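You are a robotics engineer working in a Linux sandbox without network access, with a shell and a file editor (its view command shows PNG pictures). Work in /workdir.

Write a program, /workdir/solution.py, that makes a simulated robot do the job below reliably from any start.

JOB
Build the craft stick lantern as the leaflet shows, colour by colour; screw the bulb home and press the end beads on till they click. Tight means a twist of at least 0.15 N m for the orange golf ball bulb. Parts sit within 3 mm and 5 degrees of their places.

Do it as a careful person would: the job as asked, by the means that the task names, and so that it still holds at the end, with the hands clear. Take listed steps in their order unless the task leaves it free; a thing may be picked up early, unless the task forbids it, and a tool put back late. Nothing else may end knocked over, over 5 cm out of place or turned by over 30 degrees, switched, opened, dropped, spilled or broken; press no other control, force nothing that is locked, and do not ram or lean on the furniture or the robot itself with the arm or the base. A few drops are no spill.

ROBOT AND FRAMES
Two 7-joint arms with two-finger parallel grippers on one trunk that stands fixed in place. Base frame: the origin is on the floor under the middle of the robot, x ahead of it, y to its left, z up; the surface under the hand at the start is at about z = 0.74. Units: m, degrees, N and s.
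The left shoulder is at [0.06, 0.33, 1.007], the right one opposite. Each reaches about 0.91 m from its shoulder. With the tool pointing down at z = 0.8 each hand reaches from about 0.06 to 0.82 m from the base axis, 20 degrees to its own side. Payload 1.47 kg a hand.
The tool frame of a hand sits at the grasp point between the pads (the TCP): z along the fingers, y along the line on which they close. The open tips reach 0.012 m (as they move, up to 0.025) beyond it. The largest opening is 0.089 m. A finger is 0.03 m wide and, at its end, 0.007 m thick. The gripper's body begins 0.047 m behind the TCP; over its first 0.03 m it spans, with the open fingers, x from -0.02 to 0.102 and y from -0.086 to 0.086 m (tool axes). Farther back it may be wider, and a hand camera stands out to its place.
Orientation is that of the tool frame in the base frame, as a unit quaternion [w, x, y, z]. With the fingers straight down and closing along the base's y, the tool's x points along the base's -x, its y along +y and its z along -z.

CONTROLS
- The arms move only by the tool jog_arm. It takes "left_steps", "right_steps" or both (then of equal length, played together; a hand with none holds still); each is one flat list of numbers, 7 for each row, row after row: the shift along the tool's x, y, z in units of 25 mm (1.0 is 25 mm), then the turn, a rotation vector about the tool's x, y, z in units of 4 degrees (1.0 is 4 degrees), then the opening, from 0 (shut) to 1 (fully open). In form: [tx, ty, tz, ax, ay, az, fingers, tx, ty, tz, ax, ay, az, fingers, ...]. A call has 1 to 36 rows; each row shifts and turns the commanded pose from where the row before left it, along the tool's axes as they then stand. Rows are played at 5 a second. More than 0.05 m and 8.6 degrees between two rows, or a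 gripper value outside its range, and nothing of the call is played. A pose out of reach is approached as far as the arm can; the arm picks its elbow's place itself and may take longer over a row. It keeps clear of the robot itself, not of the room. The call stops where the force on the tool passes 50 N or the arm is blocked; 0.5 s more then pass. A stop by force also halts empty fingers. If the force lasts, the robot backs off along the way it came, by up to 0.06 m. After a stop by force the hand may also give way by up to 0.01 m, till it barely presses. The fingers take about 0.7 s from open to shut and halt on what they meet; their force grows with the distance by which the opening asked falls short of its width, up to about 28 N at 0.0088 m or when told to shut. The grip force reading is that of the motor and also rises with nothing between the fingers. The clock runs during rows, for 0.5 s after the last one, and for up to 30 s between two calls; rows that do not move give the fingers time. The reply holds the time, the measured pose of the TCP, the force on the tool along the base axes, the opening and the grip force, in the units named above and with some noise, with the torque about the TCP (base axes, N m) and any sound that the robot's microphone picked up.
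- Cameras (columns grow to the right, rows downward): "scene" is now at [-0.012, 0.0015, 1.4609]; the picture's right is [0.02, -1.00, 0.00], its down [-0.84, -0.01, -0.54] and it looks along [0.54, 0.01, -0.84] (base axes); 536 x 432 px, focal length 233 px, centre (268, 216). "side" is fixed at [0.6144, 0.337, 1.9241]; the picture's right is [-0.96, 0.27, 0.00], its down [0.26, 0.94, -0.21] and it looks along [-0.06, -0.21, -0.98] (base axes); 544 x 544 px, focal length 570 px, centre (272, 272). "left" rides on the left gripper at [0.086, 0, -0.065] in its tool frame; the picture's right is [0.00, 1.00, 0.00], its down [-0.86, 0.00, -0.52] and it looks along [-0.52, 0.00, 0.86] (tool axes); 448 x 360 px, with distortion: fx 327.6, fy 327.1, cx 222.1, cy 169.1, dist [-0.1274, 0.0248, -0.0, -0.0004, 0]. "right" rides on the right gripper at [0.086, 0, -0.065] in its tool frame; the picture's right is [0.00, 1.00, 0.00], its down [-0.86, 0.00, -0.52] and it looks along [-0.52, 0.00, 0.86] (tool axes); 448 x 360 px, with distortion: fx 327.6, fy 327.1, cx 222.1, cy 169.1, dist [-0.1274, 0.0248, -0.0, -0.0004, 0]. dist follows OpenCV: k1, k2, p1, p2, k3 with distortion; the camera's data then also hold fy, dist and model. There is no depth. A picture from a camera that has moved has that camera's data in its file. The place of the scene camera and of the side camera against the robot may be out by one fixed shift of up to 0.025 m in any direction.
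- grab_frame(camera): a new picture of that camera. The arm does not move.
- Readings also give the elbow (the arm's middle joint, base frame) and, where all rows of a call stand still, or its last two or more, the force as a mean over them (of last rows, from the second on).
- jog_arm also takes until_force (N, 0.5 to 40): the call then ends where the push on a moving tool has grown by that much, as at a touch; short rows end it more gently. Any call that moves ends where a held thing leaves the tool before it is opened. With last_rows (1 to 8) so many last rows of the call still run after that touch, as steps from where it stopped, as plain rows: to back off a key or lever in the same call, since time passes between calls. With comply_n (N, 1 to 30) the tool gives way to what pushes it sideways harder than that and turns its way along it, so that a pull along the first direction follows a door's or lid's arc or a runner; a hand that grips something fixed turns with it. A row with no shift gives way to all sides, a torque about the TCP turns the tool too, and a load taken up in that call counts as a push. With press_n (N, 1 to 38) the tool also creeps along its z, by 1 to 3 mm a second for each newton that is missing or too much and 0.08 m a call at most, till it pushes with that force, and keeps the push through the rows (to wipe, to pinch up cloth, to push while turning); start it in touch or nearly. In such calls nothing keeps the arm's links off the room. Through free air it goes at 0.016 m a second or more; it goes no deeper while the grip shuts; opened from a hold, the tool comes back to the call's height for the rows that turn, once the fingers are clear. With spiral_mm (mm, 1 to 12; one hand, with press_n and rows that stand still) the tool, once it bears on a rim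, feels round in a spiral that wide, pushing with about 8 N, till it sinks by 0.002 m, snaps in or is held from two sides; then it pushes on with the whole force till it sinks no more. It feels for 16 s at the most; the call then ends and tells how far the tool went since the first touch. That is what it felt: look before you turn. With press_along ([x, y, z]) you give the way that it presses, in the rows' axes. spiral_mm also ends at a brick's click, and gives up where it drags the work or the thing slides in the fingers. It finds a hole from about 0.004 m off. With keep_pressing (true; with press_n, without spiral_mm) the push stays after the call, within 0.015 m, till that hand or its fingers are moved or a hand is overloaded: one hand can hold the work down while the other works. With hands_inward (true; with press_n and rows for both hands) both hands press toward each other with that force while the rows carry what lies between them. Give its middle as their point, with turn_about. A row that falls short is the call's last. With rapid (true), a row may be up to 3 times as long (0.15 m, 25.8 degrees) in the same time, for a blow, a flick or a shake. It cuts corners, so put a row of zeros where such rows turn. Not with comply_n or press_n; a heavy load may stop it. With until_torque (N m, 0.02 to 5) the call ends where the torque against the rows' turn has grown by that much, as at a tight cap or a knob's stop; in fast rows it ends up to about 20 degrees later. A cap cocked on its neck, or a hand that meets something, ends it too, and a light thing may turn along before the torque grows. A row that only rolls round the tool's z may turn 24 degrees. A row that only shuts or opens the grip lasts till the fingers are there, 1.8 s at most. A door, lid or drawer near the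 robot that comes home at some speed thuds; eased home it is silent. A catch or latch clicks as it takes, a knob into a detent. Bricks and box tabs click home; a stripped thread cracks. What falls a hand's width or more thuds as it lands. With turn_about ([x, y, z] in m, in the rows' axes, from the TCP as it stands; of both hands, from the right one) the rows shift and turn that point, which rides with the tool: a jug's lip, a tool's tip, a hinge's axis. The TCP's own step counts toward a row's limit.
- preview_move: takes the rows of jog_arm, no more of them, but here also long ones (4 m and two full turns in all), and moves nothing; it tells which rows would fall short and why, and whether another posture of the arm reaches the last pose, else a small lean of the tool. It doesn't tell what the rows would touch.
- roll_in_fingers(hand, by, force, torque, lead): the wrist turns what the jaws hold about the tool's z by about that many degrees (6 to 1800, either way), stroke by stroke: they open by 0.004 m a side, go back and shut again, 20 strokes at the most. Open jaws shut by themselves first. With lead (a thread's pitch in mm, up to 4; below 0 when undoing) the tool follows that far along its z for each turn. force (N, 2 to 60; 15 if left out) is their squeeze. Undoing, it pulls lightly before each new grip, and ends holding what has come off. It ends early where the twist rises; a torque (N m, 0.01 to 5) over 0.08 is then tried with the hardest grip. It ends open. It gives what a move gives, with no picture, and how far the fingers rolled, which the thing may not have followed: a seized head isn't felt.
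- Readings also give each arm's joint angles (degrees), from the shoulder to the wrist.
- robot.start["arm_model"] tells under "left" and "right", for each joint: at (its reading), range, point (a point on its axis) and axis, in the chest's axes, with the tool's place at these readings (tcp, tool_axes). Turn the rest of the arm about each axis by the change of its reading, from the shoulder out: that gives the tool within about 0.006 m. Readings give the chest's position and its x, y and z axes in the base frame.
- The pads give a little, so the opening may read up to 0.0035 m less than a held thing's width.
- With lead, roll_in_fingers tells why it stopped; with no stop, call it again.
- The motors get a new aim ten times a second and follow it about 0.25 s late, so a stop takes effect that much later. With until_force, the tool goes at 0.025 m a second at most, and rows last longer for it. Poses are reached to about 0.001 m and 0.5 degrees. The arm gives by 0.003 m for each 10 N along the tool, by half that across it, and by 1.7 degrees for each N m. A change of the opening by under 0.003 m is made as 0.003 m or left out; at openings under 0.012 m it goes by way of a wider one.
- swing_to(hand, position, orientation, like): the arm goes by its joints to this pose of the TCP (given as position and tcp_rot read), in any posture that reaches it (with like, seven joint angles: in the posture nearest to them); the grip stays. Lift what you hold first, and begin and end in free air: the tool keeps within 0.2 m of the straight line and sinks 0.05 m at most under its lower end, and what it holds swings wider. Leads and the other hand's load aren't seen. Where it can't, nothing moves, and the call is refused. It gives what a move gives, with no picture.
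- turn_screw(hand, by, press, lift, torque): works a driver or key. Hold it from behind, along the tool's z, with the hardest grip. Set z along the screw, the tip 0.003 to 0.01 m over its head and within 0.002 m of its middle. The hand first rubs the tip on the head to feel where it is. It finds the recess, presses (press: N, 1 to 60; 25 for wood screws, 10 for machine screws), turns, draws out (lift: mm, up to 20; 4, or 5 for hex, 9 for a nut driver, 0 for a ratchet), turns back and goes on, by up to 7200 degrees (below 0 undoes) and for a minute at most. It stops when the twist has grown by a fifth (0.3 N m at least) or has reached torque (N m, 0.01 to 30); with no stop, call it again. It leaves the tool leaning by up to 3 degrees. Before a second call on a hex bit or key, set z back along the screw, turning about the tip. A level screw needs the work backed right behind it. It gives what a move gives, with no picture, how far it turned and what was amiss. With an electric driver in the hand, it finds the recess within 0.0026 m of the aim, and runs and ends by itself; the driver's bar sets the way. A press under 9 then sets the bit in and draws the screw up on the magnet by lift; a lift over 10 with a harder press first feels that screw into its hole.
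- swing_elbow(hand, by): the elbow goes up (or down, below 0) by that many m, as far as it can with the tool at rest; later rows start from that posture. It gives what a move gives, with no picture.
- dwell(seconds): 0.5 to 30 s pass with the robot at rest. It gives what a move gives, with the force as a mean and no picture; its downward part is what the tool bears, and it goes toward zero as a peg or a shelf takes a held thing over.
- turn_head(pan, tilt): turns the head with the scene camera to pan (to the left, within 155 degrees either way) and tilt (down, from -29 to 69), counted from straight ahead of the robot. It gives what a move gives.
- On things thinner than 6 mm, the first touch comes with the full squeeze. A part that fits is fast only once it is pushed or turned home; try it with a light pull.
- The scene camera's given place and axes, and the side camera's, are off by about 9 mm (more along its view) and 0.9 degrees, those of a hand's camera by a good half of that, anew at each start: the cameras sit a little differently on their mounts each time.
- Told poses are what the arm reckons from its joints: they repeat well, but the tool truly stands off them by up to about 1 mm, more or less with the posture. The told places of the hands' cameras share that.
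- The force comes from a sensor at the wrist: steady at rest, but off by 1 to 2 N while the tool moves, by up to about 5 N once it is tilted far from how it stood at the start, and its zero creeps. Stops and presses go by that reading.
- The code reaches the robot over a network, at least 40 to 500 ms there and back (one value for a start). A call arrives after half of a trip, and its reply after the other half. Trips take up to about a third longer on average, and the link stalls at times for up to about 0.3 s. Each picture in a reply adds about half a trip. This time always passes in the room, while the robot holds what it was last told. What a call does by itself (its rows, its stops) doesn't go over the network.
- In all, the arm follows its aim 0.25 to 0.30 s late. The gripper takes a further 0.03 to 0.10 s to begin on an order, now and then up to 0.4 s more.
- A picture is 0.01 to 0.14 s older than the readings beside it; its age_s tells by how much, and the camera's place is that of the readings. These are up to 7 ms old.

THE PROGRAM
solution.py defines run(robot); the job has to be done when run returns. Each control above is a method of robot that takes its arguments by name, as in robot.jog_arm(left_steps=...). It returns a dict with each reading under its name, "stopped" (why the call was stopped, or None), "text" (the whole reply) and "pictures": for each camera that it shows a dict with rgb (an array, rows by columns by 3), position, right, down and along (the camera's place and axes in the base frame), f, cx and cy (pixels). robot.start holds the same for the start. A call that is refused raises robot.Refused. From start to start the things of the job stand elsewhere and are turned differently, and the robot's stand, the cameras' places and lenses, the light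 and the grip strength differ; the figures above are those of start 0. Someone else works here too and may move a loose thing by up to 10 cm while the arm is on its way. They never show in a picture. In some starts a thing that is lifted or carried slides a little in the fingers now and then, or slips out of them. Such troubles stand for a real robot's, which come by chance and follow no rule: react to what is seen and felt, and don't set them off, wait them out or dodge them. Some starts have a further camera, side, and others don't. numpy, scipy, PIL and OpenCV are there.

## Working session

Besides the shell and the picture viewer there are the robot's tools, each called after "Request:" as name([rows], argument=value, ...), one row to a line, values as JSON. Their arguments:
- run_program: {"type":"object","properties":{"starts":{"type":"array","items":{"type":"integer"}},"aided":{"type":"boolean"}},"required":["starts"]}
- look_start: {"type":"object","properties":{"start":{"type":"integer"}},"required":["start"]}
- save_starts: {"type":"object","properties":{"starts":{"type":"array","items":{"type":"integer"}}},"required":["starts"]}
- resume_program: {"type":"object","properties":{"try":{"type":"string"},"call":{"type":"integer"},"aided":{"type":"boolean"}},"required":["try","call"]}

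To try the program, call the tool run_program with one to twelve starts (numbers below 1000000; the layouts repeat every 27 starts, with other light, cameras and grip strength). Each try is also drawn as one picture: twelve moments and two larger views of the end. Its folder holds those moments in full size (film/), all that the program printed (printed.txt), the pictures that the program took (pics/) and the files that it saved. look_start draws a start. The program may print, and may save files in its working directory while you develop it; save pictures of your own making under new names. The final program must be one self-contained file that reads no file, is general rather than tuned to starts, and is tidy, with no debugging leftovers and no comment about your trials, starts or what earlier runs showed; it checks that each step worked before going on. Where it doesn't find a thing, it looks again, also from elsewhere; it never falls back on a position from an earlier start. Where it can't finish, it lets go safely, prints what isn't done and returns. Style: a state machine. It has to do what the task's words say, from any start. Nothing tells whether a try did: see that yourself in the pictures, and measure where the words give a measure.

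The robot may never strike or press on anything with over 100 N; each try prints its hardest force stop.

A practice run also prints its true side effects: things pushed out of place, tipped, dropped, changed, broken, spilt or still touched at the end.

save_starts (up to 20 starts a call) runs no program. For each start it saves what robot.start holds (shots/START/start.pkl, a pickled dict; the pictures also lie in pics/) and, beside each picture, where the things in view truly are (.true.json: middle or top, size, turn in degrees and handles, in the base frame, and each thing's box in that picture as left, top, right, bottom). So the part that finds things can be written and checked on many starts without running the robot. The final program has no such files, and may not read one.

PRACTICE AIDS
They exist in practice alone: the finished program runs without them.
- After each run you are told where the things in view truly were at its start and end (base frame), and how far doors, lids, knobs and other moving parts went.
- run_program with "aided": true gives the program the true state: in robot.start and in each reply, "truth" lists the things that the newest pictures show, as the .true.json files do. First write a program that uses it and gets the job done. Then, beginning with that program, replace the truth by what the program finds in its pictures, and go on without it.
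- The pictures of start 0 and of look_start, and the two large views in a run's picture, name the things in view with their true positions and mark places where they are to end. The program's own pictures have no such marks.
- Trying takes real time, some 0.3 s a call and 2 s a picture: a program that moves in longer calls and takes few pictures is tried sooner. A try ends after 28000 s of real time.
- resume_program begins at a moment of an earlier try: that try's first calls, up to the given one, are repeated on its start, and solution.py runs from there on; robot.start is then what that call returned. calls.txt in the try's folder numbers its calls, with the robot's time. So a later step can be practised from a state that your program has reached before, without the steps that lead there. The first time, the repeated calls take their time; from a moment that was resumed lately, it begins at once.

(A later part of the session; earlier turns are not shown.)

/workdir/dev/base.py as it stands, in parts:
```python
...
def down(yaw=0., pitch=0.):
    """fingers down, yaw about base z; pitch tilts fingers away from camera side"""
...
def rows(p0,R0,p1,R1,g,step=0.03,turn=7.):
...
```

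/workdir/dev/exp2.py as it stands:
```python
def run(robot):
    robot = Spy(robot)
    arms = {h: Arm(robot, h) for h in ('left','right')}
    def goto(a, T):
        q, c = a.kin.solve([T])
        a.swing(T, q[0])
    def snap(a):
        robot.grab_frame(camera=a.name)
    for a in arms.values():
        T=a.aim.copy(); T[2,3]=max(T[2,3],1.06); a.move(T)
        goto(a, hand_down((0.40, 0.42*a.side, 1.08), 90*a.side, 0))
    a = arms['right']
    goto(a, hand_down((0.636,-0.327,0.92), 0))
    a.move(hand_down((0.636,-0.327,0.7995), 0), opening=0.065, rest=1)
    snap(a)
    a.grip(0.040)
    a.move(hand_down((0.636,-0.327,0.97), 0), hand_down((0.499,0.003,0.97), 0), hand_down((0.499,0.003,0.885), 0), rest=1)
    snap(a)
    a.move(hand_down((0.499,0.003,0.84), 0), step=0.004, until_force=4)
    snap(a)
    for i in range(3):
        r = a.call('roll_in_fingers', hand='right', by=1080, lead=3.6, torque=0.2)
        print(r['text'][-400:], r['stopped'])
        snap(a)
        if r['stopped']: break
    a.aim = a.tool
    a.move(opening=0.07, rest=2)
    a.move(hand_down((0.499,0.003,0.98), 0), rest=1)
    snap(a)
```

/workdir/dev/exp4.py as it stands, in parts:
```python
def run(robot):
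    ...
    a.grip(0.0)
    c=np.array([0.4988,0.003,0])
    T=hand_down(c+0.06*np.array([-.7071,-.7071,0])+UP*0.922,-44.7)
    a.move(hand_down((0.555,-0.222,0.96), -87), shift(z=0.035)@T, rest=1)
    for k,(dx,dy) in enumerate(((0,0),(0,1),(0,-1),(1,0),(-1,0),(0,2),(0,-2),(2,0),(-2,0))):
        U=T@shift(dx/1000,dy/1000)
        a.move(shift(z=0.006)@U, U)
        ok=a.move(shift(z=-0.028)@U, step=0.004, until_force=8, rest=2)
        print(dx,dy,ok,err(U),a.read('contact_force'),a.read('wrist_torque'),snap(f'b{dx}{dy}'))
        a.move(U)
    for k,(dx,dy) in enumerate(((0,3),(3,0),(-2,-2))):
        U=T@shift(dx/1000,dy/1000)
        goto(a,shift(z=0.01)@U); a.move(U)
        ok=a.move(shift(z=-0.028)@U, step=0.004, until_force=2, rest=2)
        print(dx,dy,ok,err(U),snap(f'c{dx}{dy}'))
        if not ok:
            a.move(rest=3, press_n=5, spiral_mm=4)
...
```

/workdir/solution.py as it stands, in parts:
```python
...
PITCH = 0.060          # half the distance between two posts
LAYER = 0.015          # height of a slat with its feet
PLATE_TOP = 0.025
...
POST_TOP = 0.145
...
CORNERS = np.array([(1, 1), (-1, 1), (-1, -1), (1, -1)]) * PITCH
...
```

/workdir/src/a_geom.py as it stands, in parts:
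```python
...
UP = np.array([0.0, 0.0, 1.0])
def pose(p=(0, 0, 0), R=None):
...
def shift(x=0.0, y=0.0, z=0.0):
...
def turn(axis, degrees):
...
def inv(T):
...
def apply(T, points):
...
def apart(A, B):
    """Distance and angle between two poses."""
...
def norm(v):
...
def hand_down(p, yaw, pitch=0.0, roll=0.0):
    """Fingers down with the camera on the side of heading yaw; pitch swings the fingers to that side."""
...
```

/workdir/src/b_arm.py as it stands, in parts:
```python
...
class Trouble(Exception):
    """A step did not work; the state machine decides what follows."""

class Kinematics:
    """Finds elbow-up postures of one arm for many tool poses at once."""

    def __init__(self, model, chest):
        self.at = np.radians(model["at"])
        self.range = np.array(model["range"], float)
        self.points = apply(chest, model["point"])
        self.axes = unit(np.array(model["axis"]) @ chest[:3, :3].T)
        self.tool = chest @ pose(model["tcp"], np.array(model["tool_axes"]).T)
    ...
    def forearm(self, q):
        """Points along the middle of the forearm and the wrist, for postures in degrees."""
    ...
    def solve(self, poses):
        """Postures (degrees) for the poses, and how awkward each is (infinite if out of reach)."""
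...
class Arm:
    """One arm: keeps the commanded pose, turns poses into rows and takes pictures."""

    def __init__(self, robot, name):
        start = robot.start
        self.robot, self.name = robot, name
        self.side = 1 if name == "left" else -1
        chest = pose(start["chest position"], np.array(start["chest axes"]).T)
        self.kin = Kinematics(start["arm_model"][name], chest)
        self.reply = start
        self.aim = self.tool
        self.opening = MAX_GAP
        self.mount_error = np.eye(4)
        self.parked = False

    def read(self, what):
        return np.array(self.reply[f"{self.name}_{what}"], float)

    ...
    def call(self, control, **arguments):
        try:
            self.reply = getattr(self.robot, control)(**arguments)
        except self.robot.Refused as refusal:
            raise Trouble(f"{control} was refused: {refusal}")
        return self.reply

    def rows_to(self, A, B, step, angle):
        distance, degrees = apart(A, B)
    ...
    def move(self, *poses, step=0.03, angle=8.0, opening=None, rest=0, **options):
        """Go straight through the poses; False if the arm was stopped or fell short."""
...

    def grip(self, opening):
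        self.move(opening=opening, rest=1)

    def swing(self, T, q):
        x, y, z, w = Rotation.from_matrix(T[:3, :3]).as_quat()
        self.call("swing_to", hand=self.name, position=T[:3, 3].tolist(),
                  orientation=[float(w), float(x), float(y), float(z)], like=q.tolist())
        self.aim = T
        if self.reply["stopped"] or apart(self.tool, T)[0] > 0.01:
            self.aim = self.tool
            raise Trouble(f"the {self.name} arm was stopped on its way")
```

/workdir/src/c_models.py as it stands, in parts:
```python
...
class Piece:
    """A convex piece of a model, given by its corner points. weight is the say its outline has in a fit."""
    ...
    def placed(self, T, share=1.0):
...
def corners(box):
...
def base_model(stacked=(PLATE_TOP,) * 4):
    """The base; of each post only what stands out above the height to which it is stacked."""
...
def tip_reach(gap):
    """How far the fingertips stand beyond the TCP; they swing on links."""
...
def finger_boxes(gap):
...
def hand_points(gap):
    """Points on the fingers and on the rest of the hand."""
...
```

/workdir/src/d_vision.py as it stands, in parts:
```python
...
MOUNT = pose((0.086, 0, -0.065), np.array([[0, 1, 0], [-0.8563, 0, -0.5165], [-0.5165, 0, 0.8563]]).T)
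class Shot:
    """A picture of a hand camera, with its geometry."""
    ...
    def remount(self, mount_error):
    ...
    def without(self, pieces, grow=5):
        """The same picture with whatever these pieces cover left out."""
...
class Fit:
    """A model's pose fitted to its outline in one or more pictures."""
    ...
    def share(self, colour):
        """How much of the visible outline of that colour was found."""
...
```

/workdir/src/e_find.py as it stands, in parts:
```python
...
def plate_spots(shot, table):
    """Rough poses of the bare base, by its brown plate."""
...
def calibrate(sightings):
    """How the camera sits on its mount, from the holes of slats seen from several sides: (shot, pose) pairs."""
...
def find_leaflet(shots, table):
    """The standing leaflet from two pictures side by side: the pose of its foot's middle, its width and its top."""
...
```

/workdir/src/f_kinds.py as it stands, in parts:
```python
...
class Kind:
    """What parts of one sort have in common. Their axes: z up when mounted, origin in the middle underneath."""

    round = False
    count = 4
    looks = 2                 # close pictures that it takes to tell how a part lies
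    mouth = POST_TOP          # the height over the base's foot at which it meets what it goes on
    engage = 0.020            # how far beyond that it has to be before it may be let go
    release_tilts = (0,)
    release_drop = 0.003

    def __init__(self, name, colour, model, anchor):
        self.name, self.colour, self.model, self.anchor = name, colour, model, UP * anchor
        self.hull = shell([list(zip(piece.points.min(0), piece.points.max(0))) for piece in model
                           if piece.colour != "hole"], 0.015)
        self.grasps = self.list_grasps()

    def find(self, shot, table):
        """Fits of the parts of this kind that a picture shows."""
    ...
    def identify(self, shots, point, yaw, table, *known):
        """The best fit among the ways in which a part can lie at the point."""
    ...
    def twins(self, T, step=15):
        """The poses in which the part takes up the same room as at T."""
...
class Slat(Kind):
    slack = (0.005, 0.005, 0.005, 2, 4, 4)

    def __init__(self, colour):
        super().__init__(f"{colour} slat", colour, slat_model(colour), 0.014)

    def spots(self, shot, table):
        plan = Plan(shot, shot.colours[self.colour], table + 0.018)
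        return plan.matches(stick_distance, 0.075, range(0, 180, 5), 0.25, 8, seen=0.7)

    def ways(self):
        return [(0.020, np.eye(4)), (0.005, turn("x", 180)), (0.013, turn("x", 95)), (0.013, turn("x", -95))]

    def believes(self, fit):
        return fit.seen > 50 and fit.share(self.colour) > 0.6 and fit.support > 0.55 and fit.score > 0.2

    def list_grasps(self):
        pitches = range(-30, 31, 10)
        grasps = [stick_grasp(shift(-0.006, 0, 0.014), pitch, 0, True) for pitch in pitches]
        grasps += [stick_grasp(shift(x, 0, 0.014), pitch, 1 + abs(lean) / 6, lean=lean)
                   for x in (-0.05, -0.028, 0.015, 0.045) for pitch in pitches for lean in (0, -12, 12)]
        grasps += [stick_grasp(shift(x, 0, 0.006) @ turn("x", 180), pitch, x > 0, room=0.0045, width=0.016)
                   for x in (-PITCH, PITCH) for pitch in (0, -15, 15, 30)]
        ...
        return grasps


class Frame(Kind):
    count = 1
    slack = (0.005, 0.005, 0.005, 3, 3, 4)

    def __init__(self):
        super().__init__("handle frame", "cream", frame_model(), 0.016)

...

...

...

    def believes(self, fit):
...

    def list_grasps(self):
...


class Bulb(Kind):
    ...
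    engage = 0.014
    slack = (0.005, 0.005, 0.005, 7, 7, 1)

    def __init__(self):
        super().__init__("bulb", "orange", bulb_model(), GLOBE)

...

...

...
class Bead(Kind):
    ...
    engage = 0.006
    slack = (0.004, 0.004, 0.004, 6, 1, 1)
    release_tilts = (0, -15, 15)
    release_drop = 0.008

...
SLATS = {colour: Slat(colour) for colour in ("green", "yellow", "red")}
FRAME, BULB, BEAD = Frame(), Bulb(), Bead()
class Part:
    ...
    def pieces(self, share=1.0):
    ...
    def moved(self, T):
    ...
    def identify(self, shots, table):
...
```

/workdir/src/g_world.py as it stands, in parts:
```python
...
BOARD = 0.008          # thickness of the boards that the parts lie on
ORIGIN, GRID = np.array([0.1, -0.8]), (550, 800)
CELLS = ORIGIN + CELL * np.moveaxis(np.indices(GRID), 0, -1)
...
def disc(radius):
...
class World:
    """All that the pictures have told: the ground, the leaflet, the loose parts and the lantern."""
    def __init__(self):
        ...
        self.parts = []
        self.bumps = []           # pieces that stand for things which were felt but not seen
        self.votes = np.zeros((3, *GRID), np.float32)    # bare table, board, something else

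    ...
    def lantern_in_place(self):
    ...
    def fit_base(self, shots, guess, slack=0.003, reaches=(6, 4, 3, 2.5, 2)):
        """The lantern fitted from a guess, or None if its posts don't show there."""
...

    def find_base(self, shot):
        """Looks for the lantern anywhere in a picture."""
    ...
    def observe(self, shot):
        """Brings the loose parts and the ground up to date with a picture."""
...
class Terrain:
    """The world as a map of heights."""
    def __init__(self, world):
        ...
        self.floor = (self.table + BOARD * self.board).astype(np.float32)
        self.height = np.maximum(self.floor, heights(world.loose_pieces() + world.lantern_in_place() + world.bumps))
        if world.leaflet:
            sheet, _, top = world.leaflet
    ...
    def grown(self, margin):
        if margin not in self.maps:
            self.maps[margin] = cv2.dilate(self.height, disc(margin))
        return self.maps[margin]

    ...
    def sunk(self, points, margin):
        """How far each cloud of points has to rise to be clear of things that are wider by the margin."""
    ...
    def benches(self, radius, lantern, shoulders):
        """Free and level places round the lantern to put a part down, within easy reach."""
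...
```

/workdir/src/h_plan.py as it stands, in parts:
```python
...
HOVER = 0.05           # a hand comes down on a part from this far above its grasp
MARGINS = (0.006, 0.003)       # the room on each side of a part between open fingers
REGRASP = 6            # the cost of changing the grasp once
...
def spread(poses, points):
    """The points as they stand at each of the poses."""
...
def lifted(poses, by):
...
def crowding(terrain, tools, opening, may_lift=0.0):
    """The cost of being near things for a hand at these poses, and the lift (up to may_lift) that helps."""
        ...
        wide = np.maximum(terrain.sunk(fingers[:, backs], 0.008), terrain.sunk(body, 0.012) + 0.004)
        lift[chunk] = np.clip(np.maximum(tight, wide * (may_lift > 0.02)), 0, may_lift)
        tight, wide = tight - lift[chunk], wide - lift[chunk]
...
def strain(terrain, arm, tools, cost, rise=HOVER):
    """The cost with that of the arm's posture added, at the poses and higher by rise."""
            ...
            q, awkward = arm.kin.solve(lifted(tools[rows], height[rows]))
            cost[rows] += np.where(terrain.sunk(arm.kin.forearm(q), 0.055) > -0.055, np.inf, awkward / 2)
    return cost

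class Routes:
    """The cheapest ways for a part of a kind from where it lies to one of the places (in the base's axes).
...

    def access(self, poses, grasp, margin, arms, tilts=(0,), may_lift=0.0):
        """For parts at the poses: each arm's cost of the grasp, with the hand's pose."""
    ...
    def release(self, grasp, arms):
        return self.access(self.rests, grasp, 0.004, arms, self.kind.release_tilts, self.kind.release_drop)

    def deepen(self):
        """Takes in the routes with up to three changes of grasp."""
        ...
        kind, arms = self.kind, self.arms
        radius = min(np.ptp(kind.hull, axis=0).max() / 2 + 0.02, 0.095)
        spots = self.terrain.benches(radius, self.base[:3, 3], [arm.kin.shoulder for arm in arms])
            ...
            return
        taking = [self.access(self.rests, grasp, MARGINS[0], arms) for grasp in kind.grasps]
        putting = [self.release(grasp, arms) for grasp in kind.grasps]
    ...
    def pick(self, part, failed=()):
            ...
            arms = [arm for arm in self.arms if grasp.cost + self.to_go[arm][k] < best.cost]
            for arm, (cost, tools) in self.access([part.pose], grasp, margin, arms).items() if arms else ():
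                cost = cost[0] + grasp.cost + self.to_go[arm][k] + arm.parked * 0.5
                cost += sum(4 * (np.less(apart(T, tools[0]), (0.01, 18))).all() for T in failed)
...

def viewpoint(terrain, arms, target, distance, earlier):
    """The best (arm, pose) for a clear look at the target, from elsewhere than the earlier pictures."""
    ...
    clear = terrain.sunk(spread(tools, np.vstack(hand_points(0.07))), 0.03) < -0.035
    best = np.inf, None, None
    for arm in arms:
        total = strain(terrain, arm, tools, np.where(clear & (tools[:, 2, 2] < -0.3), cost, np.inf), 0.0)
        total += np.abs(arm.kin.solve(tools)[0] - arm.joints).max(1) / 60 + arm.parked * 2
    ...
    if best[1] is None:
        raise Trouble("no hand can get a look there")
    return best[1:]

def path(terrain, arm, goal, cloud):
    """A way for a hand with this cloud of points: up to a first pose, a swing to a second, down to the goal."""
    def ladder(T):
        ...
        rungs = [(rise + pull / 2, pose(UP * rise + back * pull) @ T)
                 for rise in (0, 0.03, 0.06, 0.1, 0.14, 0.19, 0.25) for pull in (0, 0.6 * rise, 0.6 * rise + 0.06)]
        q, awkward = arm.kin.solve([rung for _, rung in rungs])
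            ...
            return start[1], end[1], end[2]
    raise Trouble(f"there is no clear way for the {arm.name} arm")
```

View /workdir/dev/v.png

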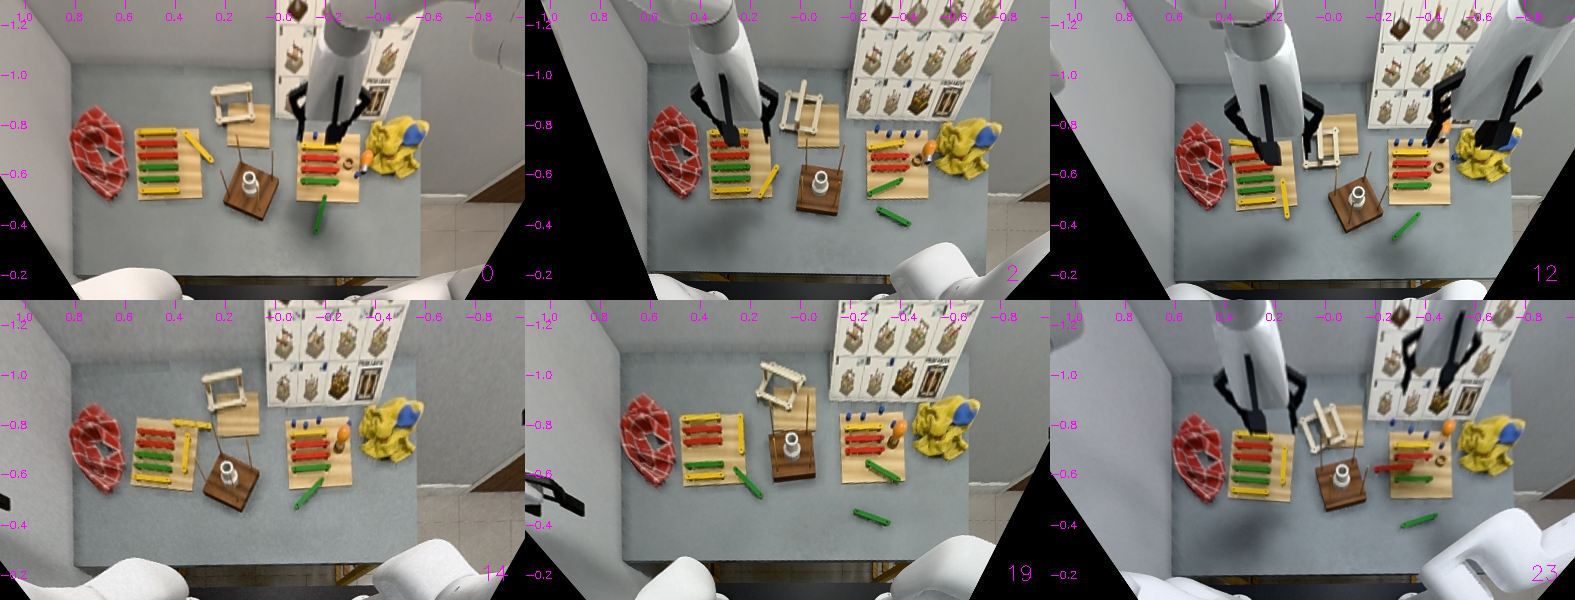

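```bash
cd /workdir && python - <<'E'
s=open('/workdir/src/g_world.py').read()
s=s.replace('''        self.bumps = []           # pieces that stand for things which were felt but not seen
''','''        self.surveyed = False
''')
s=s.replace(''' + world.lantern_in_place() + world.bumps))
''',''' + world.lantern_in_place()))
        if not world.surveyed:
            self.height[:] = self.table + POST_TOP + np.clip(CELLS[..., 0] - 0.8, 0, 0.15)
        if world.base is not None:
            self.height[np.any(CELLS - world.base[:2, 3] > WALLS, -1)] = 2.0
''')
s=s.replace('''ORIGIN, GRID''','''WALLS = (0.56, 0.63)   # the hands keep within this, ahead of the lantern and to its left
ORIGIN, GRID''',1)
s=s.replace('''        if margin not in self.maps:
            self.maps[margin] = cv2.dilate(self.height, disc(margin))
''','''        """The heights with everything wider by the margin; wide margins take in the things of unknown shape."""
        if margin not in self.maps:
            surface = np.maximum(self.height, self.doubt) if margin > 0.02 else self.height
            self.maps[margin] = cv2.dilate(surface, disc(margin))
''')
open('/workdir/src/g_world.py','w').write(s)

s=open('/workdir/src/h_plan.py').read()
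s=s.replace("np.clip(np.maximum(tight, wide * (may_lift > 0.02)), 0, may_lift)","np.clip(np.maximum(tight + 0.001, wide * (may_lift > 0.02)), 0, may_lift)")
s=s.replace('''            cost[rows] += np.where(terrain.sunk(arm.kin.forearm(q), 0.055) > -0.055, np.inf, awkward / 2)
''','''            forearm = arm.kin.forearm(q)
            by_other_arm = np.any((forearm[..., 1] * arm.side < -0.15) & (forearm[..., 2] > 1.2), 1)
            cost[rows] += np.where(by_other_arm | (terrain.sunk(forearm, 0.055) > -0.055), np.inf, awkward / 2)
''')
s=s.replace("def access(self, poses, grasp, margin, arms, tilts=(0,), may_lift=0.0):","def access(self, poses, grasp, margin, arms, may_lift, tilts=(0,)):")
s=s.replace("self.access(self.rests, grasp, 0.004, arms, self.kind.release_tilts, self.kind.release_drop)","self.access(self.rests, grasp, 0.004, arms, self.kind.release_drop, self.kind.release_tilts)")
s=s.replace("self.access(self.rests, grasp, MARGINS[0], arms)","self.access(self.rests, grasp, MARGINS[0], arms, kind.give)")
s=s.replace('''            for arm, (cost, tools) in self.access([part.pose], grasp, margin, arms).items() if arms else ():
''','''            found = self.access([part.pose], grasp, margin, arms, self.kind.give) if arms else {}
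            for arm, (cost, tools) in found.items():
''')
s=s.replace('''def viewpoint(''','''def press_pose(terrain, arms, centre, radius):
    """The best (arm, pose) for shut fingers to bear on a ball from above."""
    tools = np.array([hand_down(centre, yaw, pitch) @ shift(z=-radius - tip_reach(0))
                      for pitch in range(0, 41, 8) for yaw in range(0, 360, 15)])
    cost = crowding(terrain, lifted(tools, 0.008), 0.0)[0] + 30 * (1 + tools[:, 2, 2])
    return cheapest([strain(terrain, arm, tools, cost, 0.03) + arm.parked for arm in arms], arms, tools)


def screwing_pose(terrain, arms, centre):
    """The best (arm, pose) to turn the bulb from, with the wrist free to roll either way."""
    tools = np.array([hand_down(centre, yaw) @ shift(z=0.018 - tip_reach(0.045)) for yaw in range(0, 360, 15)])
    return cheapest([strain(terrain, arm, tools, np.abs(arm.kin.solve(tools)[0][:, 6]) / 60) + arm.parked / 2
                     for arm in arms], arms, tools)


def cheapest(costs, arms, tools):
    if not np.isfinite(np.min(costs)):
        raise Trouble("no hand can get there")
    arm, k = np.unravel_index(np.argmin(costs), np.shape(costs))
    return arms[arm], tools[k]


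def viewpoint(''')
a=s.index("    best = np.inf, None, None\n    for arm in arms:\n        total = strain"); b=s.index("def path(")
s=s[:a]+'''    cost = np.where(clear & (tools[:, 2, 2] < -0.3), cost, np.inf)
    return cheapest([strain(terrain, arm, tools, cost, 0.0) + np.abs(arm.kin.solve(tools)[0] - arm.joints).max(1) / 60
                     + 2 * arm.parked for arm in arms], arms, tools)


'''+s[b:]
s=s.replace('''for rise in (0, 0.03, 0.06, 0.1, 0.14, 0.19, 0.25) for pull''','''for rise in (0, 0.03, 0.06, 0.1, 0.14, 0.19, 0.25) for pull''')
open('/workdir/src/h_plan.py','w').write(s)

s=open('/workdir/src/f_kinds.py').read()
s=s.replace('''    release_tilts = (0,)
    release_drop = 0.003
''','''    give = 0.004              # how much shallower a grasp may be where the floor is near
    release_tilts = (0,)
    release_drop = 0.004
''')
s=s.replace('''    release_tilts = (0, -15, 15)
''','''    give = 0.001
    release_tilts = (0, -15, 15)
''')
open('/workdir/src/f_kinds.py','w').write(s)

s=open('/workdir/src/b_arm.py').read()
s=s.replace('''    """One arm: keeps the commanded pose, turns poses into rows and takes pictures."""''','''    """One arm: keeps its commanded pose and turns poses into rows."""''')
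s=s.replace('''        self.parked = False
''','''        self.parked = False
        self.held = self.grasp = None     # the part in the fingers, in the tool's axes, and how it was taken
        self.clicked = False
''')
s=s.replace('''        return self.reply

    def rows_to''','''        self.clicked |= bool(re.search(r"heard:.*(snap|click)", self.reply["text"]))
        return self.reply

    def rows_to''')
s=s.replace('''    def grip(self, opening):
        self.move(opening=opening, rest=1)
''','''    def go(self, T, **options):
        """A straight move that has to arrive."""
        if np.any(np.greater(apart(self.aim, T), (1e-5, 1e-3))) and not self.move(T, **options):
            raise Trouble(f"the {self.name} hand did not get through: {self.reply['stopped'] or 'out of reach'}")

    def grip(self, opening):
        if abs(opening - self.opening) > 1e-4:
            self.move(opening=opening, rest=1)
''')
s=s.replace('''raise Trouble(f"the {self.name} arm was stopped on its way")''','''raise Trouble(f"the {self.name} arm was stopped on its way: {self.reply['stopped']}")''')
open('/workdir/src/b_arm.py','w').write(s)
s=open('/workdir/src/a_geom.py').read()
s="import re\n"+s
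open('/workdir/src/a_geom.py','w').write(s)
E
cat > src/i_crew.py <<'E'


# ---------------------------------------------------------------- moving about and looking

class Crew:
    """Both arms at work in the world: one is out while the other waits high up on its own side."""

    def __init__(self, robot, world):
        self.robot, self.world = robot, world
        self.left, self.right = self.arms = [Arm(robot, name) for name in ("left", "right")]

    def other(self, arm):
        return self.left if arm is self.right else self.right

    @staticmethod
    def cloud(arm):
        """Points on the hand and on what it holds."""
        gap = arm.grasp.width if arm.held else arm.opening
        return np.vstack([*hand_points(round(gap, 3))] + ([apply(arm.held.pose, arm.held.kind.hull)] if arm.held else []))

    def travel(self, arm, goal, alone=True):
        """Takes the hand to the goal, clear of everything known."""
        if alone:
            self.park(self.other(arm))
        terrain, cloud = Terrain(self.world), self.cloud(arm)
        distance, degrees = apart(arm.aim, goal)
        line = [pose(p, T[:3, :3]) for p in np.linspace(arm.aim[:3, 3], goal[:3, 3], 12) for T in (arm.aim, goal)]
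        arm.parked = False
        if distance > 0.12 or degrees > 8 or terrain.sunk(spread(line, cloud), 0.004).max() > -0.002:
            first, second, posture = path(terrain, arm, goal, cloud)
            arm.go(first)
            arm.swing(second, posture)
        arm.go(goal, step=0.02)

    def park(self, arm):
        if not arm.parked:
            self.travel(arm, hand_down((0.43, 0.35 * arm.side, self.world.table + 0.56), 0, 55), alone=False)
            arm.parked = True

    def rise(self, arm, height=HOVER):
        """Straight up, as far as the arm reaches."""
        goals = [lifted(arm.aim, part * height) for part in (1, 0.7, 0.4)]
        reachable = [T for T, cost in zip(goals, arm.kin.solve(goals)[1]) if np.isfinite(cost)]
        arm.go((reachable or goals)[0], step=0.012)

    def look(self, arm):
        arm.settle()
        picture = self.robot.grab_frame(camera=arm.name)["pictures"][arm.name]
        return Shot(picture, arm.tool[:3, 3], arm.gap, arm.mount_error)

    def look_from(self, arm, tool):
        self.travel(arm, tool)
        return self.look(arm)

    def look_at(self, target, distance, earlier=()):
        """A picture of the target by whichever empty hand has the better view."""
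        arms = [arm for arm in self.arms if not arm.held]
        arm, tool = viewpoint(Terrain(self.world), arms, target, distance, earlier)
        arm.grip(max(arm.opening, 0.07))
        return self.look_from(arm, tool)

    @staticmethod
    def gripping(arm):
        return -0.0045 < arm.gap - arm.grasp.width < 0.003

    def look_in_hand(self, arm):
        """Measures how the held part sits in the fingers; gives the picture of all else."""
        shot, kind = self.look(arm), arm.held.kind
        if arm.gap < arm.grasp.width / 2 - 0.002:
            raise Trouble(f"the {kind.name} is not in the fingers")
        fit = Fit([shot], kind.model, shot.tool @ arm.held.pose, kind.slack_in_hand)
        if fit.support < 0.8:
            pads = shift(z=tip_reach(arm.grasp.width) - 0.01)
            slides = [pads @ shift(x, 0, z) @ turn("y", angle) @ inv(pads) for x in (0, -0.007, 0.007)
                      for z in (0, 0.005) for angle in (0, -7, 7, -15, 15, -25, 25, -40, 40, -60, 60)]
            others = (Fit([shot], kind.model, shot.tool @ slide @ arm.held.pose, kind.slack_in_hand) for slide in slides)
            better = max(others, key=lambda other: other.score)
            fit = better if better.score > 1.15 * fit.score else fit
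        if fit.share(kind.colour) < 0.5:
            raise Trouble(f"the {kind.name} does not show in the fingers")
        arm.held.pose = inv(shot.tool) @ fit.pose
        return shot.without(arm.held.moved(shot.tool).pieces())

    def let_go(self, arm, opening):
        arm.grip(opening)
        arm.held = None
E
python - <<'E'
s=open('/workdir/src/b_arm.py').read()
s=s.replace('''    def grip(self, opening):''','''    def settle(self):
        self.move(rest=1)
        if np.any(np.greater(apart(self.aim, self.tool), (0.0015, 0.9))) and norm(self.read("contact_force")) < 6:
            self.aim = self.tool

    def grip(self, opening):''')
open('/workdir/src/b_arm.py','w').write(s)
s=open('/workdir/src/f_kinds.py').read()
s=s.replace('''    slack = (0.005, 0.005, 0.005, 2, 4, 4)
''','''    slack = (0.005, 0.005, 0.005, 2, 4, 4)
    slack_in_hand = (0.003, 0.002, 0.002, 2, 4, 2)
''')
s=s.replace('''    slack = (0.005, 0.005, 0.005, 3, 3, 4)
''','''    slack = (0.005, 0.005, 0.005, 3, 3, 4)
    slack_in_hand = (0.003, 0.003, 0.002, 3, 4, 2)
''')
s=s.replace('''    slack = (0.005, 0.005, 0.005, 7, 7, 1)
''','''    slack = (0.005, 0.005, 0.005, 7, 7, 1)
    slack_in_hand = (0.002, 0.002, 0.002, 2, 4, 1)
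''')
s=s.replace('''    slack = (0.004, 0.004, 0.004, 6, 1, 1)
''','''    slack = (0.004, 0.004, 0.004, 6, 1, 1)
    slack_in_hand = (0.0005, 0.001, 0.0005, 1, 2, 1)
''')
open('/workdir/src/f_kinds.py','w').write(s)
E
cat > src/j_job.py <<'E'


# ---------------------------------------------------------------- the job

LAYERS = ("green", "yellow", "red", "green", "yellow", "red")
BULB_SET_IN, BULB_HOME = 0.0625, 0.056    # the height of its tip over the base's foot
THREAD_LEAD = 3.6
TIGHT = 0.15
DIRECT = 9             # a route that costs less needs no second thought
TRIES = 14             # for each part


def leaflet_steps():
    """(kind, places in the base's axes), in the leaflet's order."""
    steps = [(BULB, [shift(z=BULB_SET_IN)])]
    for k, colour in enumerate(LAYERS):
        across = turn("z", 0 if k % 2 else 90)
        steps.append((SLATS[colour], [across @ shift(0, y, PLATE_TOP + k * LAYER) for y in (-PITCH, PITCH)]))
    top = PLATE_TOP + len(LAYERS) * LAYER
    return steps + [(FRAME, [shift(z=top)]), (BEAD, [shift(x, y, top + 0.017) for x, y in CORNERS])]


def view_pose(target, distance, yaw, pitch):
    """The pose of a hand whose camera looks at the target from that distance."""
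    T = hand_down((0, 0, 0), yaw, pitch)
    return pose(np.array(target) - apply(T @ MOUNT, (0, 0, distance))) @ T


class Job:
    """A state machine: each state is a method that does its work and returns the next state."""

    def __init__(self, robot):
        self.world = World()
        self.crew = Crew(robot, self.world)
        self.steps = leaflet_steps()
        self.shots = []           # the pictures that the present state relies on
        self.routes = self.part = self.arm = self.choice = None
        self.place = None         # where a part is being mounted, in the base's axes
        self.tries = self.misses = 0
        self.failed = []          # grasps that came to nothing

    def run(self):
        state = self.survey
        while state:
            try:
                state = state()
            except Trouble as trouble:
                print(f"{state.__name__}: {trouble}")
                self.tries += 1
                state = None if state == self.stop else self.recover
            if self.tries > TRIES and state:
                state = self.stop

    @property
    def kind(self):
        return self.steps[0][0]

    # ------------------------------------------------------------ getting to know the table

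    def survey(self):
        """Finds the base, the leaflet and the parts, and how each hand's camera sits."""
        world, crew = self.world, self.crew
        for arm in sorted(crew.arms, key=lambda arm: arm.side * arm.aim[1, 3]):
            crew.park(arm)
        overview = self.sight_base()
        x, y = world.base[:2, 3]
        shots = self.survey_side(crew.right)
        overview.remount(crew.right.mount_error)
        for back, apart_by in ((0.5, 0.03), (0.56, 0.04), (0.46, 0.02)):
            pair = [crew.look_from(crew.right, view_pose((0.9, y - 0.28 + side * apart_by, world.table + 0.11), back, 0, 70))
                    for side in (1, -1)]
            world.leaflet = find_leaflet(pair, world.table)
            if world.leaflet:
                break
        centre = np.array([x, y, world.table + 0.1])
        close = [crew.look_at(centre, 0.27)]
        close.append(crew.look_at(centre, 0.27, close))
        rough = world.find_base(close[0])
        fit = rough and Fit(close, base_model(), rough.pose, (0.004, 0.004, 0.01, 0.1, 0.1, 2))
        if not fit or fit.share("post") < 0.5:
            raise Trouble("the base does not show from close by")
        world.base, world.table = fit.pose, fit.pose[2, 3]
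        shots += [overview, crew.look_from(crew.right, view_pose((0.79, y + 0.03, world.table), 0.42, 25, 42))]
        for shot in shots + close + self.survey_side(crew.left):
            world.observe(shot)
        world.surveyed = True
        self.orient_lantern()
        return self.choose

    def sight_base(self):
        for x, y in ((0.53, 0), (0.53, -0.2), (0.53, 0.2), (0.7, 0), (0.4, 0)):
            shot = self.crew.look_from(self.crew.right, view_pose((x, y, self.world.table), 0.47, 25, 28))
            guesses = plate_spots(shot, self.world.table)
            fits = [Fit([shot], base_model(), T, (0.01, 0.01, 0.01, 1, 1, 4), (10, 7, 5, 3, 2)) for T in guesses]
            for fit in fits:
                if fit.support > 0.5 and fit.seen > 150:
                    self.world.base = fit.pose
                    return shot
        raise Trouble("the base is nowhere to be seen")

    def survey_side(self, arm):
        """Pictures of the slats on one side from several directions; they also calibrate that hand's camera."""
        table = self.world.table
        target = self.world.base[:3, 3] + (0.08, 0.3 * arm.side, 0.01)
        views = [(-0.02, 0.46, 0, 31), (0.06, 0.34, 0, 45), (0, 0.3, 90, 0), (0, 0.3, -90, 0),
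                 (0, 0.32, 45, 15), (0, 0.32, -45, 15), (-0.05, 0.3, 0, 5)]
        shots, sightings = [], []
        for ahead, distance, yaw, pitch in views:
            tool = view_pose(target + (ahead, 0, 0), distance, yaw, pitch)
            if not np.isfinite(arm.kin.solve([tool])[1][0]):
                continue
            shots.append(self.crew.look_from(arm, tool))
            fits = [fit for kind in SLATS.values() for fit in kind.find(shots[-1], table)]
            sightings += [(shots[-1], fit.pose) for fit in fits if fit.share("hole") > 0.6]
            error = calibrate(sightings) if len(shots) >= 4 else None
            if error is not None:
                arm.mount_error = error
                for shot in shots:
                    shot.remount(error)
                return shots
        raise Trouble(f"too few slats show to calibrate the {arm.name} camera")

    def orient_lantern(self):
        """The base looks the same from four sides: take the one from which the frame goes on best."""
        def cost(base):
            routes = Routes(self.world, self.crew.arms, *self.steps[-2], base)
            regrasped = REGRASP + 3 + min(costs.min() for costs in routes.to_go.values())
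            return min([regrasped] + [routes.pick(part).cost for part in self.world.parts if part.kind is FRAME])

        self.world.base = min((self.world.base, self.world.base @ turn("z", 90)), key=cost)

    # ------------------------------------------------------------ fetching a part

    def plan(self):
        self.routes = self.routes or Routes(self.world, self.crew.arms, *self.steps[0])
        self.routes.terrain = Terrain(self.world)
        return self.routes

    def choose(self):
        """Takes on the handiest part for the present step."""
        if not self.steps:
            return self.stop
        parts = [part for part in self.world.parts if part.kind is self.kind]
        if not parts:
            return self.search
        routes = self.plan()
        self.part = min(parts, key=lambda part: routes.pick(part, self.failed).cost) if parts[1:] else parts[0]
        return self.inspect

    def search(self):
        """Looks over the table, from where the part was last known outward, and then again from elsewhere."""
        world = self.world
        spots = [np.array([x, world.base[1, 3] + y, world.table])
                 for x in (0.36, 0.58, 0.8) for y in (-0.5, -0.25, 0, 0.25, 0.45)]
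        last = np.append(self.part.middle[:2], world.table) if self.part else world.base[:3, 3]
        spots = [last] + sorted(spots, key=lambda spot: norm(spot - last))
        seen = [[] for _ in spots]
        for distance, (spot, earlier) in product((0.36, 0.3, 0.3), zip(spots, seen)):
            try:
                earlier.append(self.crew.look_at(spot, distance, earlier))
            except OutOfReach:
                continue
            world.observe(earlier[-1])
            if any(part.kind is self.kind for part in world.parts):
                return self.choose
        print(f"No {self.kind.name} is to be found.")
        return self.stop

    def inspect(self):
        """Close looks from several sides tell just how the part lies."""
        world, part, self.shots = self.world, self.part, []
        while len(self.shots) < part.kind.looks:
            shot = self.crew.look_at(part.middle, 0.19 + 0.4 * part.kind.size, self.shots)
            world.observe(shot)
            if part not in world.parts:
                self.tries += 0.5
                return self.choose
            self.shots.append(shot.without(world.lantern_in_place()))
        fit = part.identify(self.shots, world.table)
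        if not part.kind.believes(fit):
            world.parts.remove(part)
            raise Trouble(f"the pictures of the {part.kind.name} do not agree")
        part.pose = fit.pose
        return self.pick

    def still_there(self, arm):
        """Whether the part lies where it did; the new picture then adds to its pose."""
        part, kind = self.part, self.part.kind
        shot = self.crew.look(arm)
        fit = Fit([shot], kind.model, part.pose, kind.slack)
        if fit.share(kind.colour) < 0.5 or norm(apply(fit.pose, kind.anchor) - part.middle) > 0.004:
            return False
        self.shots.append(shot)
        part.pose = Fit(self.shots, kind.model, part.pose, kind.slack, (3, 2.5, 2)).pose
        return True

    def pick(self):
        crew, part, kind, routes = self.crew, self.part, self.part.kind, self.plan()
        choice = routes.pick(part, self.failed)
        if choice.cost > DIRECT:
            routes.deepen()
            choice = routes.pick(part, self.failed)
        if not np.isfinite(choice.cost):
            raise Trouble(f"there is no way to take the {kind.name}")
        arm, planned = choice.arm, part.middle
        self.arm = arm
        crew.travel(arm, lifted(choice.tool, HOVER))
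        arm.grip(choice.opening)
        there = self.still_there(arm)
        if there:
            self.failed.append(choice.tool)
            tool = pose(part.middle - planned) @ choice.tool
            arm.go(lifted(tool, HOVER - 0.012))
            arm.go(tool, step=0.005, until_force=4)
            there = self.still_there(arm)
            self.failed.pop()
        if not there:
            raise Trouble(f"the {kind.name} is not where it was")
        arm.grasp = choice.grasp
        arm.grip(0)
        if not crew.gripping(arm):
            self.failed.append(choice.tool)
            arm.grip(choice.opening)
            raise Trouble(f"the fingers did not close on the {kind.name} as they should")
        meant = choice.tool @ inv(choice.grasp.tool)
        twin = min(kind.twins(part.pose, 3), key=lambda T: apart(T, meant)[1])
        arm.held = Part(kind, inv(arm.tool) @ twin)
        self.world.parts.remove(part)
        crew.rise(arm)
        crew.look_in_hand(arm)
        return self.route

    def route(self):
        """Decides what the hand does with the part that it holds."""
        arm, routes = self.arm, self.plan()
        grasp = arm.grasp._replace(tool=inv(arm.held.pose))
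        options = [(routes.mount(arm, grasp), self.mount)]
        if options[0][0].cost > DIRECT:
            routes.deepen()
            options += [(routes.set_down(arm, grasp), self.set_down),
                        (routes.hand_over(arm, self.crew.other(arm), grasp), self.hand_over)]
        self.choice, state = min(options, key=lambda option: option[0].cost)
        return state if np.isfinite(self.choice.cost) else self.lay_aside

    def set_down(self):
        """Puts the part down in a way from which it can be taken better."""
        crew, arm, choice = self.crew, self.arm, self.choice
        crew.travel(arm, lifted(choice.tool, HOVER - 0.01))
        arm.move(choice.tool, step=0.004, until_force=3)
        self.part = Part(arm.held.kind, choice.goal)
        self.world.parts.append(self.part)
        crew.let_go(arm, choice.opening)
        crew.rise(arm)
        self.tries += 1
        return self.inspect

    def lay_aside(self):
        """Puts down what a hand holds, however it hangs there."""
        crew, arm, world = self.crew, self.arm, self.world
        terrain, kind = Terrain(world), arm.held.kind
        spots = terrain.benches(min(kind.size / 2 + 0.03, 0.09), world.base[:3, 3], [arm.kin.shoulder] * 2)
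        spots = spots or [np.append(self.part.middle[:2], world.table)]
        tools = np.array([hand_down(spot + 0.028 * UP, yaw, 10) for spot in spots for yaw in range(0, 360, 30)])
        cost = strain(terrain, arm, tools, crowding(terrain, tools, arm.grasp.width + 0.02)[0], 0.03 + kind.size)
        tool = cheapest([cost], [arm], tools)[1]
        crew.travel(arm, lifted(tool, 0.03 + kind.size))
        arm.move(tool, step=0.005, until_force=3)
        self.part = arm.held.moved(arm.tool)
        crew.let_go(arm, arm.grasp.width + 0.02)
        crew.rise(arm)
        self.tries += 1
        return self.search

    def hand_over(self):
        """The other hand takes the slat from its top."""
        crew, giver, choice = self.crew, self.arm, self.choice
        taker, kind = choice.arm, giver.held.kind
        in_part = inv(choice.goal) @ choice.tool
        crew.travel(giver, choice.goal @ inv(giver.held.pose))
        crew.look_in_hand(giver)
        slat = giver.tool @ giver.held.pose
        taker.grip(choice.opening)
        crew.travel(taker, slat @ in_part @ shift(z=-0.12), alone=False)
        hand = [Piece(corners(box)).placed(giver.tool) for box in finger_boxes(giver.gap)]
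        for back in (0.06, 0.03):
            taker.go(slat @ in_part @ shift(z=-back), step=0.015)
            fit = Fit([crew.look(taker).without(hand)], kind.model, slat, kind.slack)
            if fit.share(kind.colour) < 0.5:
                raise Trouble(f"the {taker.name} hand does not see the {kind.name}")
            slat = fit.pose
        taker.go(slat @ in_part, step=0.004, until_force=4)
        taker.grasp = choice.grasp
        taker.grip(0)
        if not crew.gripping(taker):
            taker.grip(choice.opening)
            raise Trouble(f"the {taker.name} hand did not get hold of the {kind.name}")
        taker.held, self.arm = Part(kind, inv(taker.tool) @ slat), taker
        crew.let_go(giver, giver.grasp.width + 0.014)
        giver.go(giver.aim @ shift(z=-0.12), step=0.015)
        crew.park(giver)
        crew.look_in_hand(taker)
        return self.route

    # ------------------------------------------------------------ building

    def mount(self):
        """Brings the held part over its place, measures both, and feels it down."""
        crew, world, arm, goal = self.crew, self.world, self.arm, self.choice.goal
        kind = arm.held.kind
        entry = kind.mouth - goal[2, 3]

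        def tool(height):
            return lifted(world.base @ goal @ inv(arm.held.pose), height)

        lowest = max(0, (self.choice.tool - tool(0))[2, 3])
        middle = pose(world.base[:3, :3] @ (goal[:3, 3] * (-1, -1, 0))) @ tool(entry + 0.025)
        middle = lifted(middle, max(0, Terrain(world).sunk(apply(middle, crew.cloud(arm)), 0.025) + 0.02))
        shots = []
        for stop in [middle] * bool(np.isfinite(arm.kin.solve([middle])[1][0])) + [None]:
            crew.travel(arm, tool(entry + 0.014) if stop is None else stop)
            shots.append(crew.look_in_hand(arm))
            fit = world.fit_base(shots, world.base)
            if fit is None:
                return self.find_lantern
            world.base = fit.pose
        self.place = goal
        arm.clicked = False
        arm.go(tool(entry + 0.005), step=0.005, rest=1)
        if arm.move(tool(max(entry - 0.008, lowest)), step=0.002, until_force=3):
            arm.move(tool(lowest), step=0.005, until_force=4)
        if self.depth() < kind.engage - 0.003 and self.misses % 2 and kind is not BULB:
            arm.move(rest=3, press_n=5, spiral_mm=3, press_along=(arm.aim[:3, :3].T @ -UP).tolist())
        crew.look_in_hand(arm)
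        if self.depth() < kind.engage - 0.003:
            self.misses += 1
            raise Trouble(f"the {kind.name} did not go on")
        crew.let_go(arm, self.choice.opening)
        crew.rise(arm, max(HOVER, self.depth(goal) - lowest + 0.03))
        return self.check

    def depth(self, T=None):
        """How far the held part (or one at T in the base's axes) is beyond the mouth of its place."""
        T = inv(self.world.base) @ self.arm.tool @ self.arm.held.pose if T is None else T
        return self.kind.mouth - T[2, 3]

    def find_lantern(self):
        """The lantern is not where it was: looks for it from high up."""
        world, shots = self.world, []
        self.tries += 1
        for _ in range(4):
            shots.append(self.crew.look_at(world.base[:3, 3] + 0.08 * UP, 0.4, shots))
            fit = world.find_base(shots[-1])
            if fit:
                world.base, self.routes = fit.pose, None
                world.observe(shots[-1])
                return self.route if self.arm.held else self.check
        raise Trouble("the lantern is nowhere to be seen")

    def check(self):
        """Looks whether the part sits in its place."""
        world, kind, shots = self.world, self.kind, [self.crew.look(self.arm)]
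        for _ in range(3):
            fit = world.fit_base([shot.without(Part(kind, world.base @ self.place).pieces()) for shot in shots], world.base)
            if fit:
                world.base = fit.pose
                seat = world.fit_mounted(shots, kind, self.place)
                if seat is not None and (len(shots) > 1 or seat[2, 3] - self.place[2, 3] < 0.002):
                    break
            shots.append(self.crew.look_at(apply(world.base, self.place[:3, 3]), 0.26, shots))
        else:
            if fit is None:
                return self.find_lantern
            self.part, self.place = Part(kind, world.base @ self.place), None
            raise Trouble(f"the {kind.name} is not in its place")
        self.part = Part(kind, world.base @ seat)
        if kind is BULB:
            return self.screw
        if kind is BEAD:
            return self.press_bead
        return self.done if seat[2, 3] - self.place[2, 3] < 0.0025 and seat[2, 2] > 0.999 else self.push_down

    def push_down(self):
        """A slat or the frame hangs on its posts: shut fingers push on its middle."""
        top = self.kind.hull[:, 2].max()
        terrain = Terrain(self.world)
        arm, tool = press_pose(terrain, self.crew.arms, apply(self.world.base @ self.place, (0, 0, top + 0.001)), 0)
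        self.arm = arm
        arm.grip(0)
        self.crew.travel(arm, lifted(tool, self.depth(self.place) + 0.02))
        arm.move(tool, step=0.004, until_force=10)
        self.crew.rise(arm, self.depth(self.place) + 0.03)
        arm.grip(0.07)
        self.tries += 2
        return self.check

    def screw(self):
        """Turns the bulb in until it is tight, and tries the twist once more."""
        crew, world = self.crew, self.world
        height = (self.part.middle - world.base[:3, 3])[2]
        arm, tool = screwing_pose(Terrain(world), crew.arms, apply(world.base, (0, 0, height)))
        self.arm = arm
        arm.grip(0.062)
        crew.travel(arm, lifted(tool, HOVER))
        fit = world.fit_base([crew.look(arm).without(self.part.pieces())], world.base)
        if fit is None:
            return self.find_lantern
        tool, world.base = pose(fit.pose[:3, 3] - world.base[:3, 3]) @ tool, fit.pose
        arm.go(lifted(tool, HOVER - 0.01))
        arm.go(tool, step=0.005, until_force=4)
        for _ in range(3):
            reply = arm.call("roll_in_fingers", hand=arm.name, by=1080, lead=THREAD_LEAD, torque=TIGHT + 0.05)
            arm.aim, arm.opening = arm.tool, arm.gap
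            if "rose" in reply["text"]:
                break
        twist = self.try_twist(arm)
        arm.grip(0.062)
        crew.rise(arm)
        if twist < TIGHT + 0.02:
            raise Trouble(f"the bulb takes a twist of only {twist:.2f} N m")
        self.place = shift(z=BULB_HOME)
        return self.done

    def try_twist(self, arm):
        """The twist that the bulb takes when it is turned on by a few degrees."""
        arm.grip(0)
        arm.move(rest=2)
        before, twist = arm.read("wrist_torque")[2], 0
        for _ in range(6):
            arm.move(arm.aim @ turn("z", 1.5), rest=1)
            twist = abs(arm.read("wrist_torque")[2] - before)
            if twist > TIGHT + 0.04:
                break
        return twist

    def press_bead(self):
        """Presses on the bead with shut fingers, harder and harder until it clicks."""
        crew, world = self.crew, self.world
        if self.arm.clicked:
            return self.done
        centre = apply(world.base @ self.place, (0, 0, 0.0095))
        arm, tool = press_pose(Terrain(world), crew.arms, centre, 0.0095)
        self.arm = arm
        arm.grip(0)
        crew.travel(arm, lifted(tool, 0.025))
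        arm.clicked = False
        arm.move(lifted(tool, -0.004), step=0.003, until_force=3)
        for force in (12, 20, 29, 38):
            if not arm.clicked:
                arm.move(rest=5, press_n=force, press_along=(arm.aim[:3, :3].T @ -UP).tolist())
        if not arm.clicked:
            arm.move(lifted(arm.aim, -0.016), step=0.002, until_force=40)
        crew.rise(arm, 0.04)
        if not arm.clicked:
            self.tries += 3
            raise Trouble("the bead did not click")
        return self.done

    def done(self):
        kind, places = self.steps[0]
        self.world.built.append(Part(kind, self.place))
        places.pop(int(np.argmin([norm(T[:3, 3] - self.place[:3, 3]) for T in places])))
        if not places:
            self.steps.pop(0)
        self.routes = self.place = self.part = None
        self.tries, self.misses, self.failed = 0, 0, []
        return self.choose

    # ------------------------------------------------------------ when things go wrong, and the end

    def recover(self):
        """Draws the hands back, finds out what they still hold, and goes on from there."""
        crew, arm = self.crew, self.arm
        if not self.world.surveyed:
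            self.tries += 3
            return self.survey
        out = [hand for hand in crew.arms if not hand.parked]
        if len(out) == 2:
            idle = crew.other(arm)
            idle.move(idle.aim @ shift(z=-0.1), step=0.015)
            crew.park(idle)
        if arm is None or arm.parked:
            return self.check if self.place is not None else self.choose
        if arm.held and arm.gap < arm.grasp.width / 2 - 0.002:
            self.part = arm.held.moved(arm.tool)
            crew.let_go(arm, arm.grasp.width + 0.008)
        depth = Terrain(self.world).sunk(apply(arm.aim, crew.cloud(arm)), 0.012)
        if depth > -0.03:
            arm.move(lifted(arm.aim, min(depth + 0.04, 0.09)), step=0.01)
        if arm.held:
            self.place = None
            try:
                crew.look_in_hand(arm)
            except Trouble:
                return self.lay_aside
            return self.route
        if self.place is not None:
            return self.check
        arm.grip(0.07)
        self.world.observe(crew.look(arm))
        return self.choose

    def stop(self):
        """Empties the hands, takes them out of the way and tells what is left undone."""
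        for kind, places in self.steps:
            print(f"Not done: {len(places)} x {kind.name}.")
        if self.arm and self.arm.held:
            self.lay_aside()
        for arm in self.crew.arms:
            self.crew.park(arm)
        if not self.steps:
            print("The lantern is built.")


def run(robot):
    Job(robot).run()
E
python - <<'E'
s=open('/workdir/src/b_arm.py').read()
s=s.replace('''class Kinematics:''','''class OutOfReach(Trouble):
    """No pose or path was found; nothing has moved."""


class Kinematics:''')
open('/workdir/src/b_arm.py','w').write(s)
s=open('/workdir/src/h_plan.py').read()
s=s.replace('raise Trouble("no hand','raise OutOfReach("no hand').replace('raise Trouble(f"there is no clear','raise OutOfReach(f"there is no clear')
open('/workdir/src/h_plan.py','w').write(s)
s=open('/workdir/src/f_kinds.py').read()
s=s.replace('''        self.grasps = self.list_grasps()
''','''        self.size = np.ptp(self.hull, axis=0).max()
        self.grasps = self.list_grasps()
''')
open('/workdir/src/f_kinds.py','w').write(s)
s=open('/workdir/src/h_plan.py').read()
s=s.replace("min(np.ptp(kind.hull, axis=0).max() / 2 + 0.02, 0.095)","min(kind.size / 2 + 0.02, 0.095)")
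open('/workdir/src/h_plan.py','w').write(s)
s=open('/workdir/src/g_world.py').read()
s=s.replace('''    def find_base(self, shot):''','''    def fit_mounted(self, shots, kind, place):
        """The pose (in the base's axes) of a part at its place or higher on its posts, or None."""
        above = [piece for piece in self.lantern_in_place() if piece.colour in ("post", "orange")]
        shots = shots if kind.round else [shot.without(above, 3) for shot in shots]
        slack = (0.003, 0.003, 0.004, 5, 5, 1) if kind is BULB else (0.001, 0.001, 0.004, 2, 3, 1)
        fit = Fit(shots, kind.model, self.base @ place, slack)
        if fit.share(kind.colour) < 0.75:
            tilts = (0,) if kind.round else (0, -6, 6)
            guesses = [place @ shift(z=z) @ turn("y", tilt) for tilt in tilts
                       for z in np.arange(0, kind.mouth - place[2, 3] - 0.002, 0.006)]
            fit = max((Fit(shots, kind.model, self.base @ T, slack) for T in guesses), key=lambda fit: fit.score)
        seat = inv(self.base) @ fit.pose
        return seat if fit.share(kind.colour) > 0.55 and norm((seat - place)[:2, 3]) < 0.005 else None

    def find_base(self, shot):''')
open('/workdir/src/g_world.py','w').write(s)
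E
grep -h roll_in runs/008_start1/trace.txt | cut -c1-900
```

```text
13 roll_in_fingers {'by': 1080, 'lead': 3.6, 'torque': 0.2} t=83.8 r p[0.4993, 0.0032, 0.8488] q[0.002, 0.859, 0.511, -0.006] F[0.1, 0.1, 0.1] T[0.0, 0.02, -0.01] g 0.0644 0.1 J[19.1, 24.8, 20.3, 105.9, -11.0, 51.9, -16.9] STOP the twist at the wrist rose to the torque asked for | fingers rolled: 712.0 | strokes: 7 | stopped: the twist at the wrist rose to the torque asked for
```

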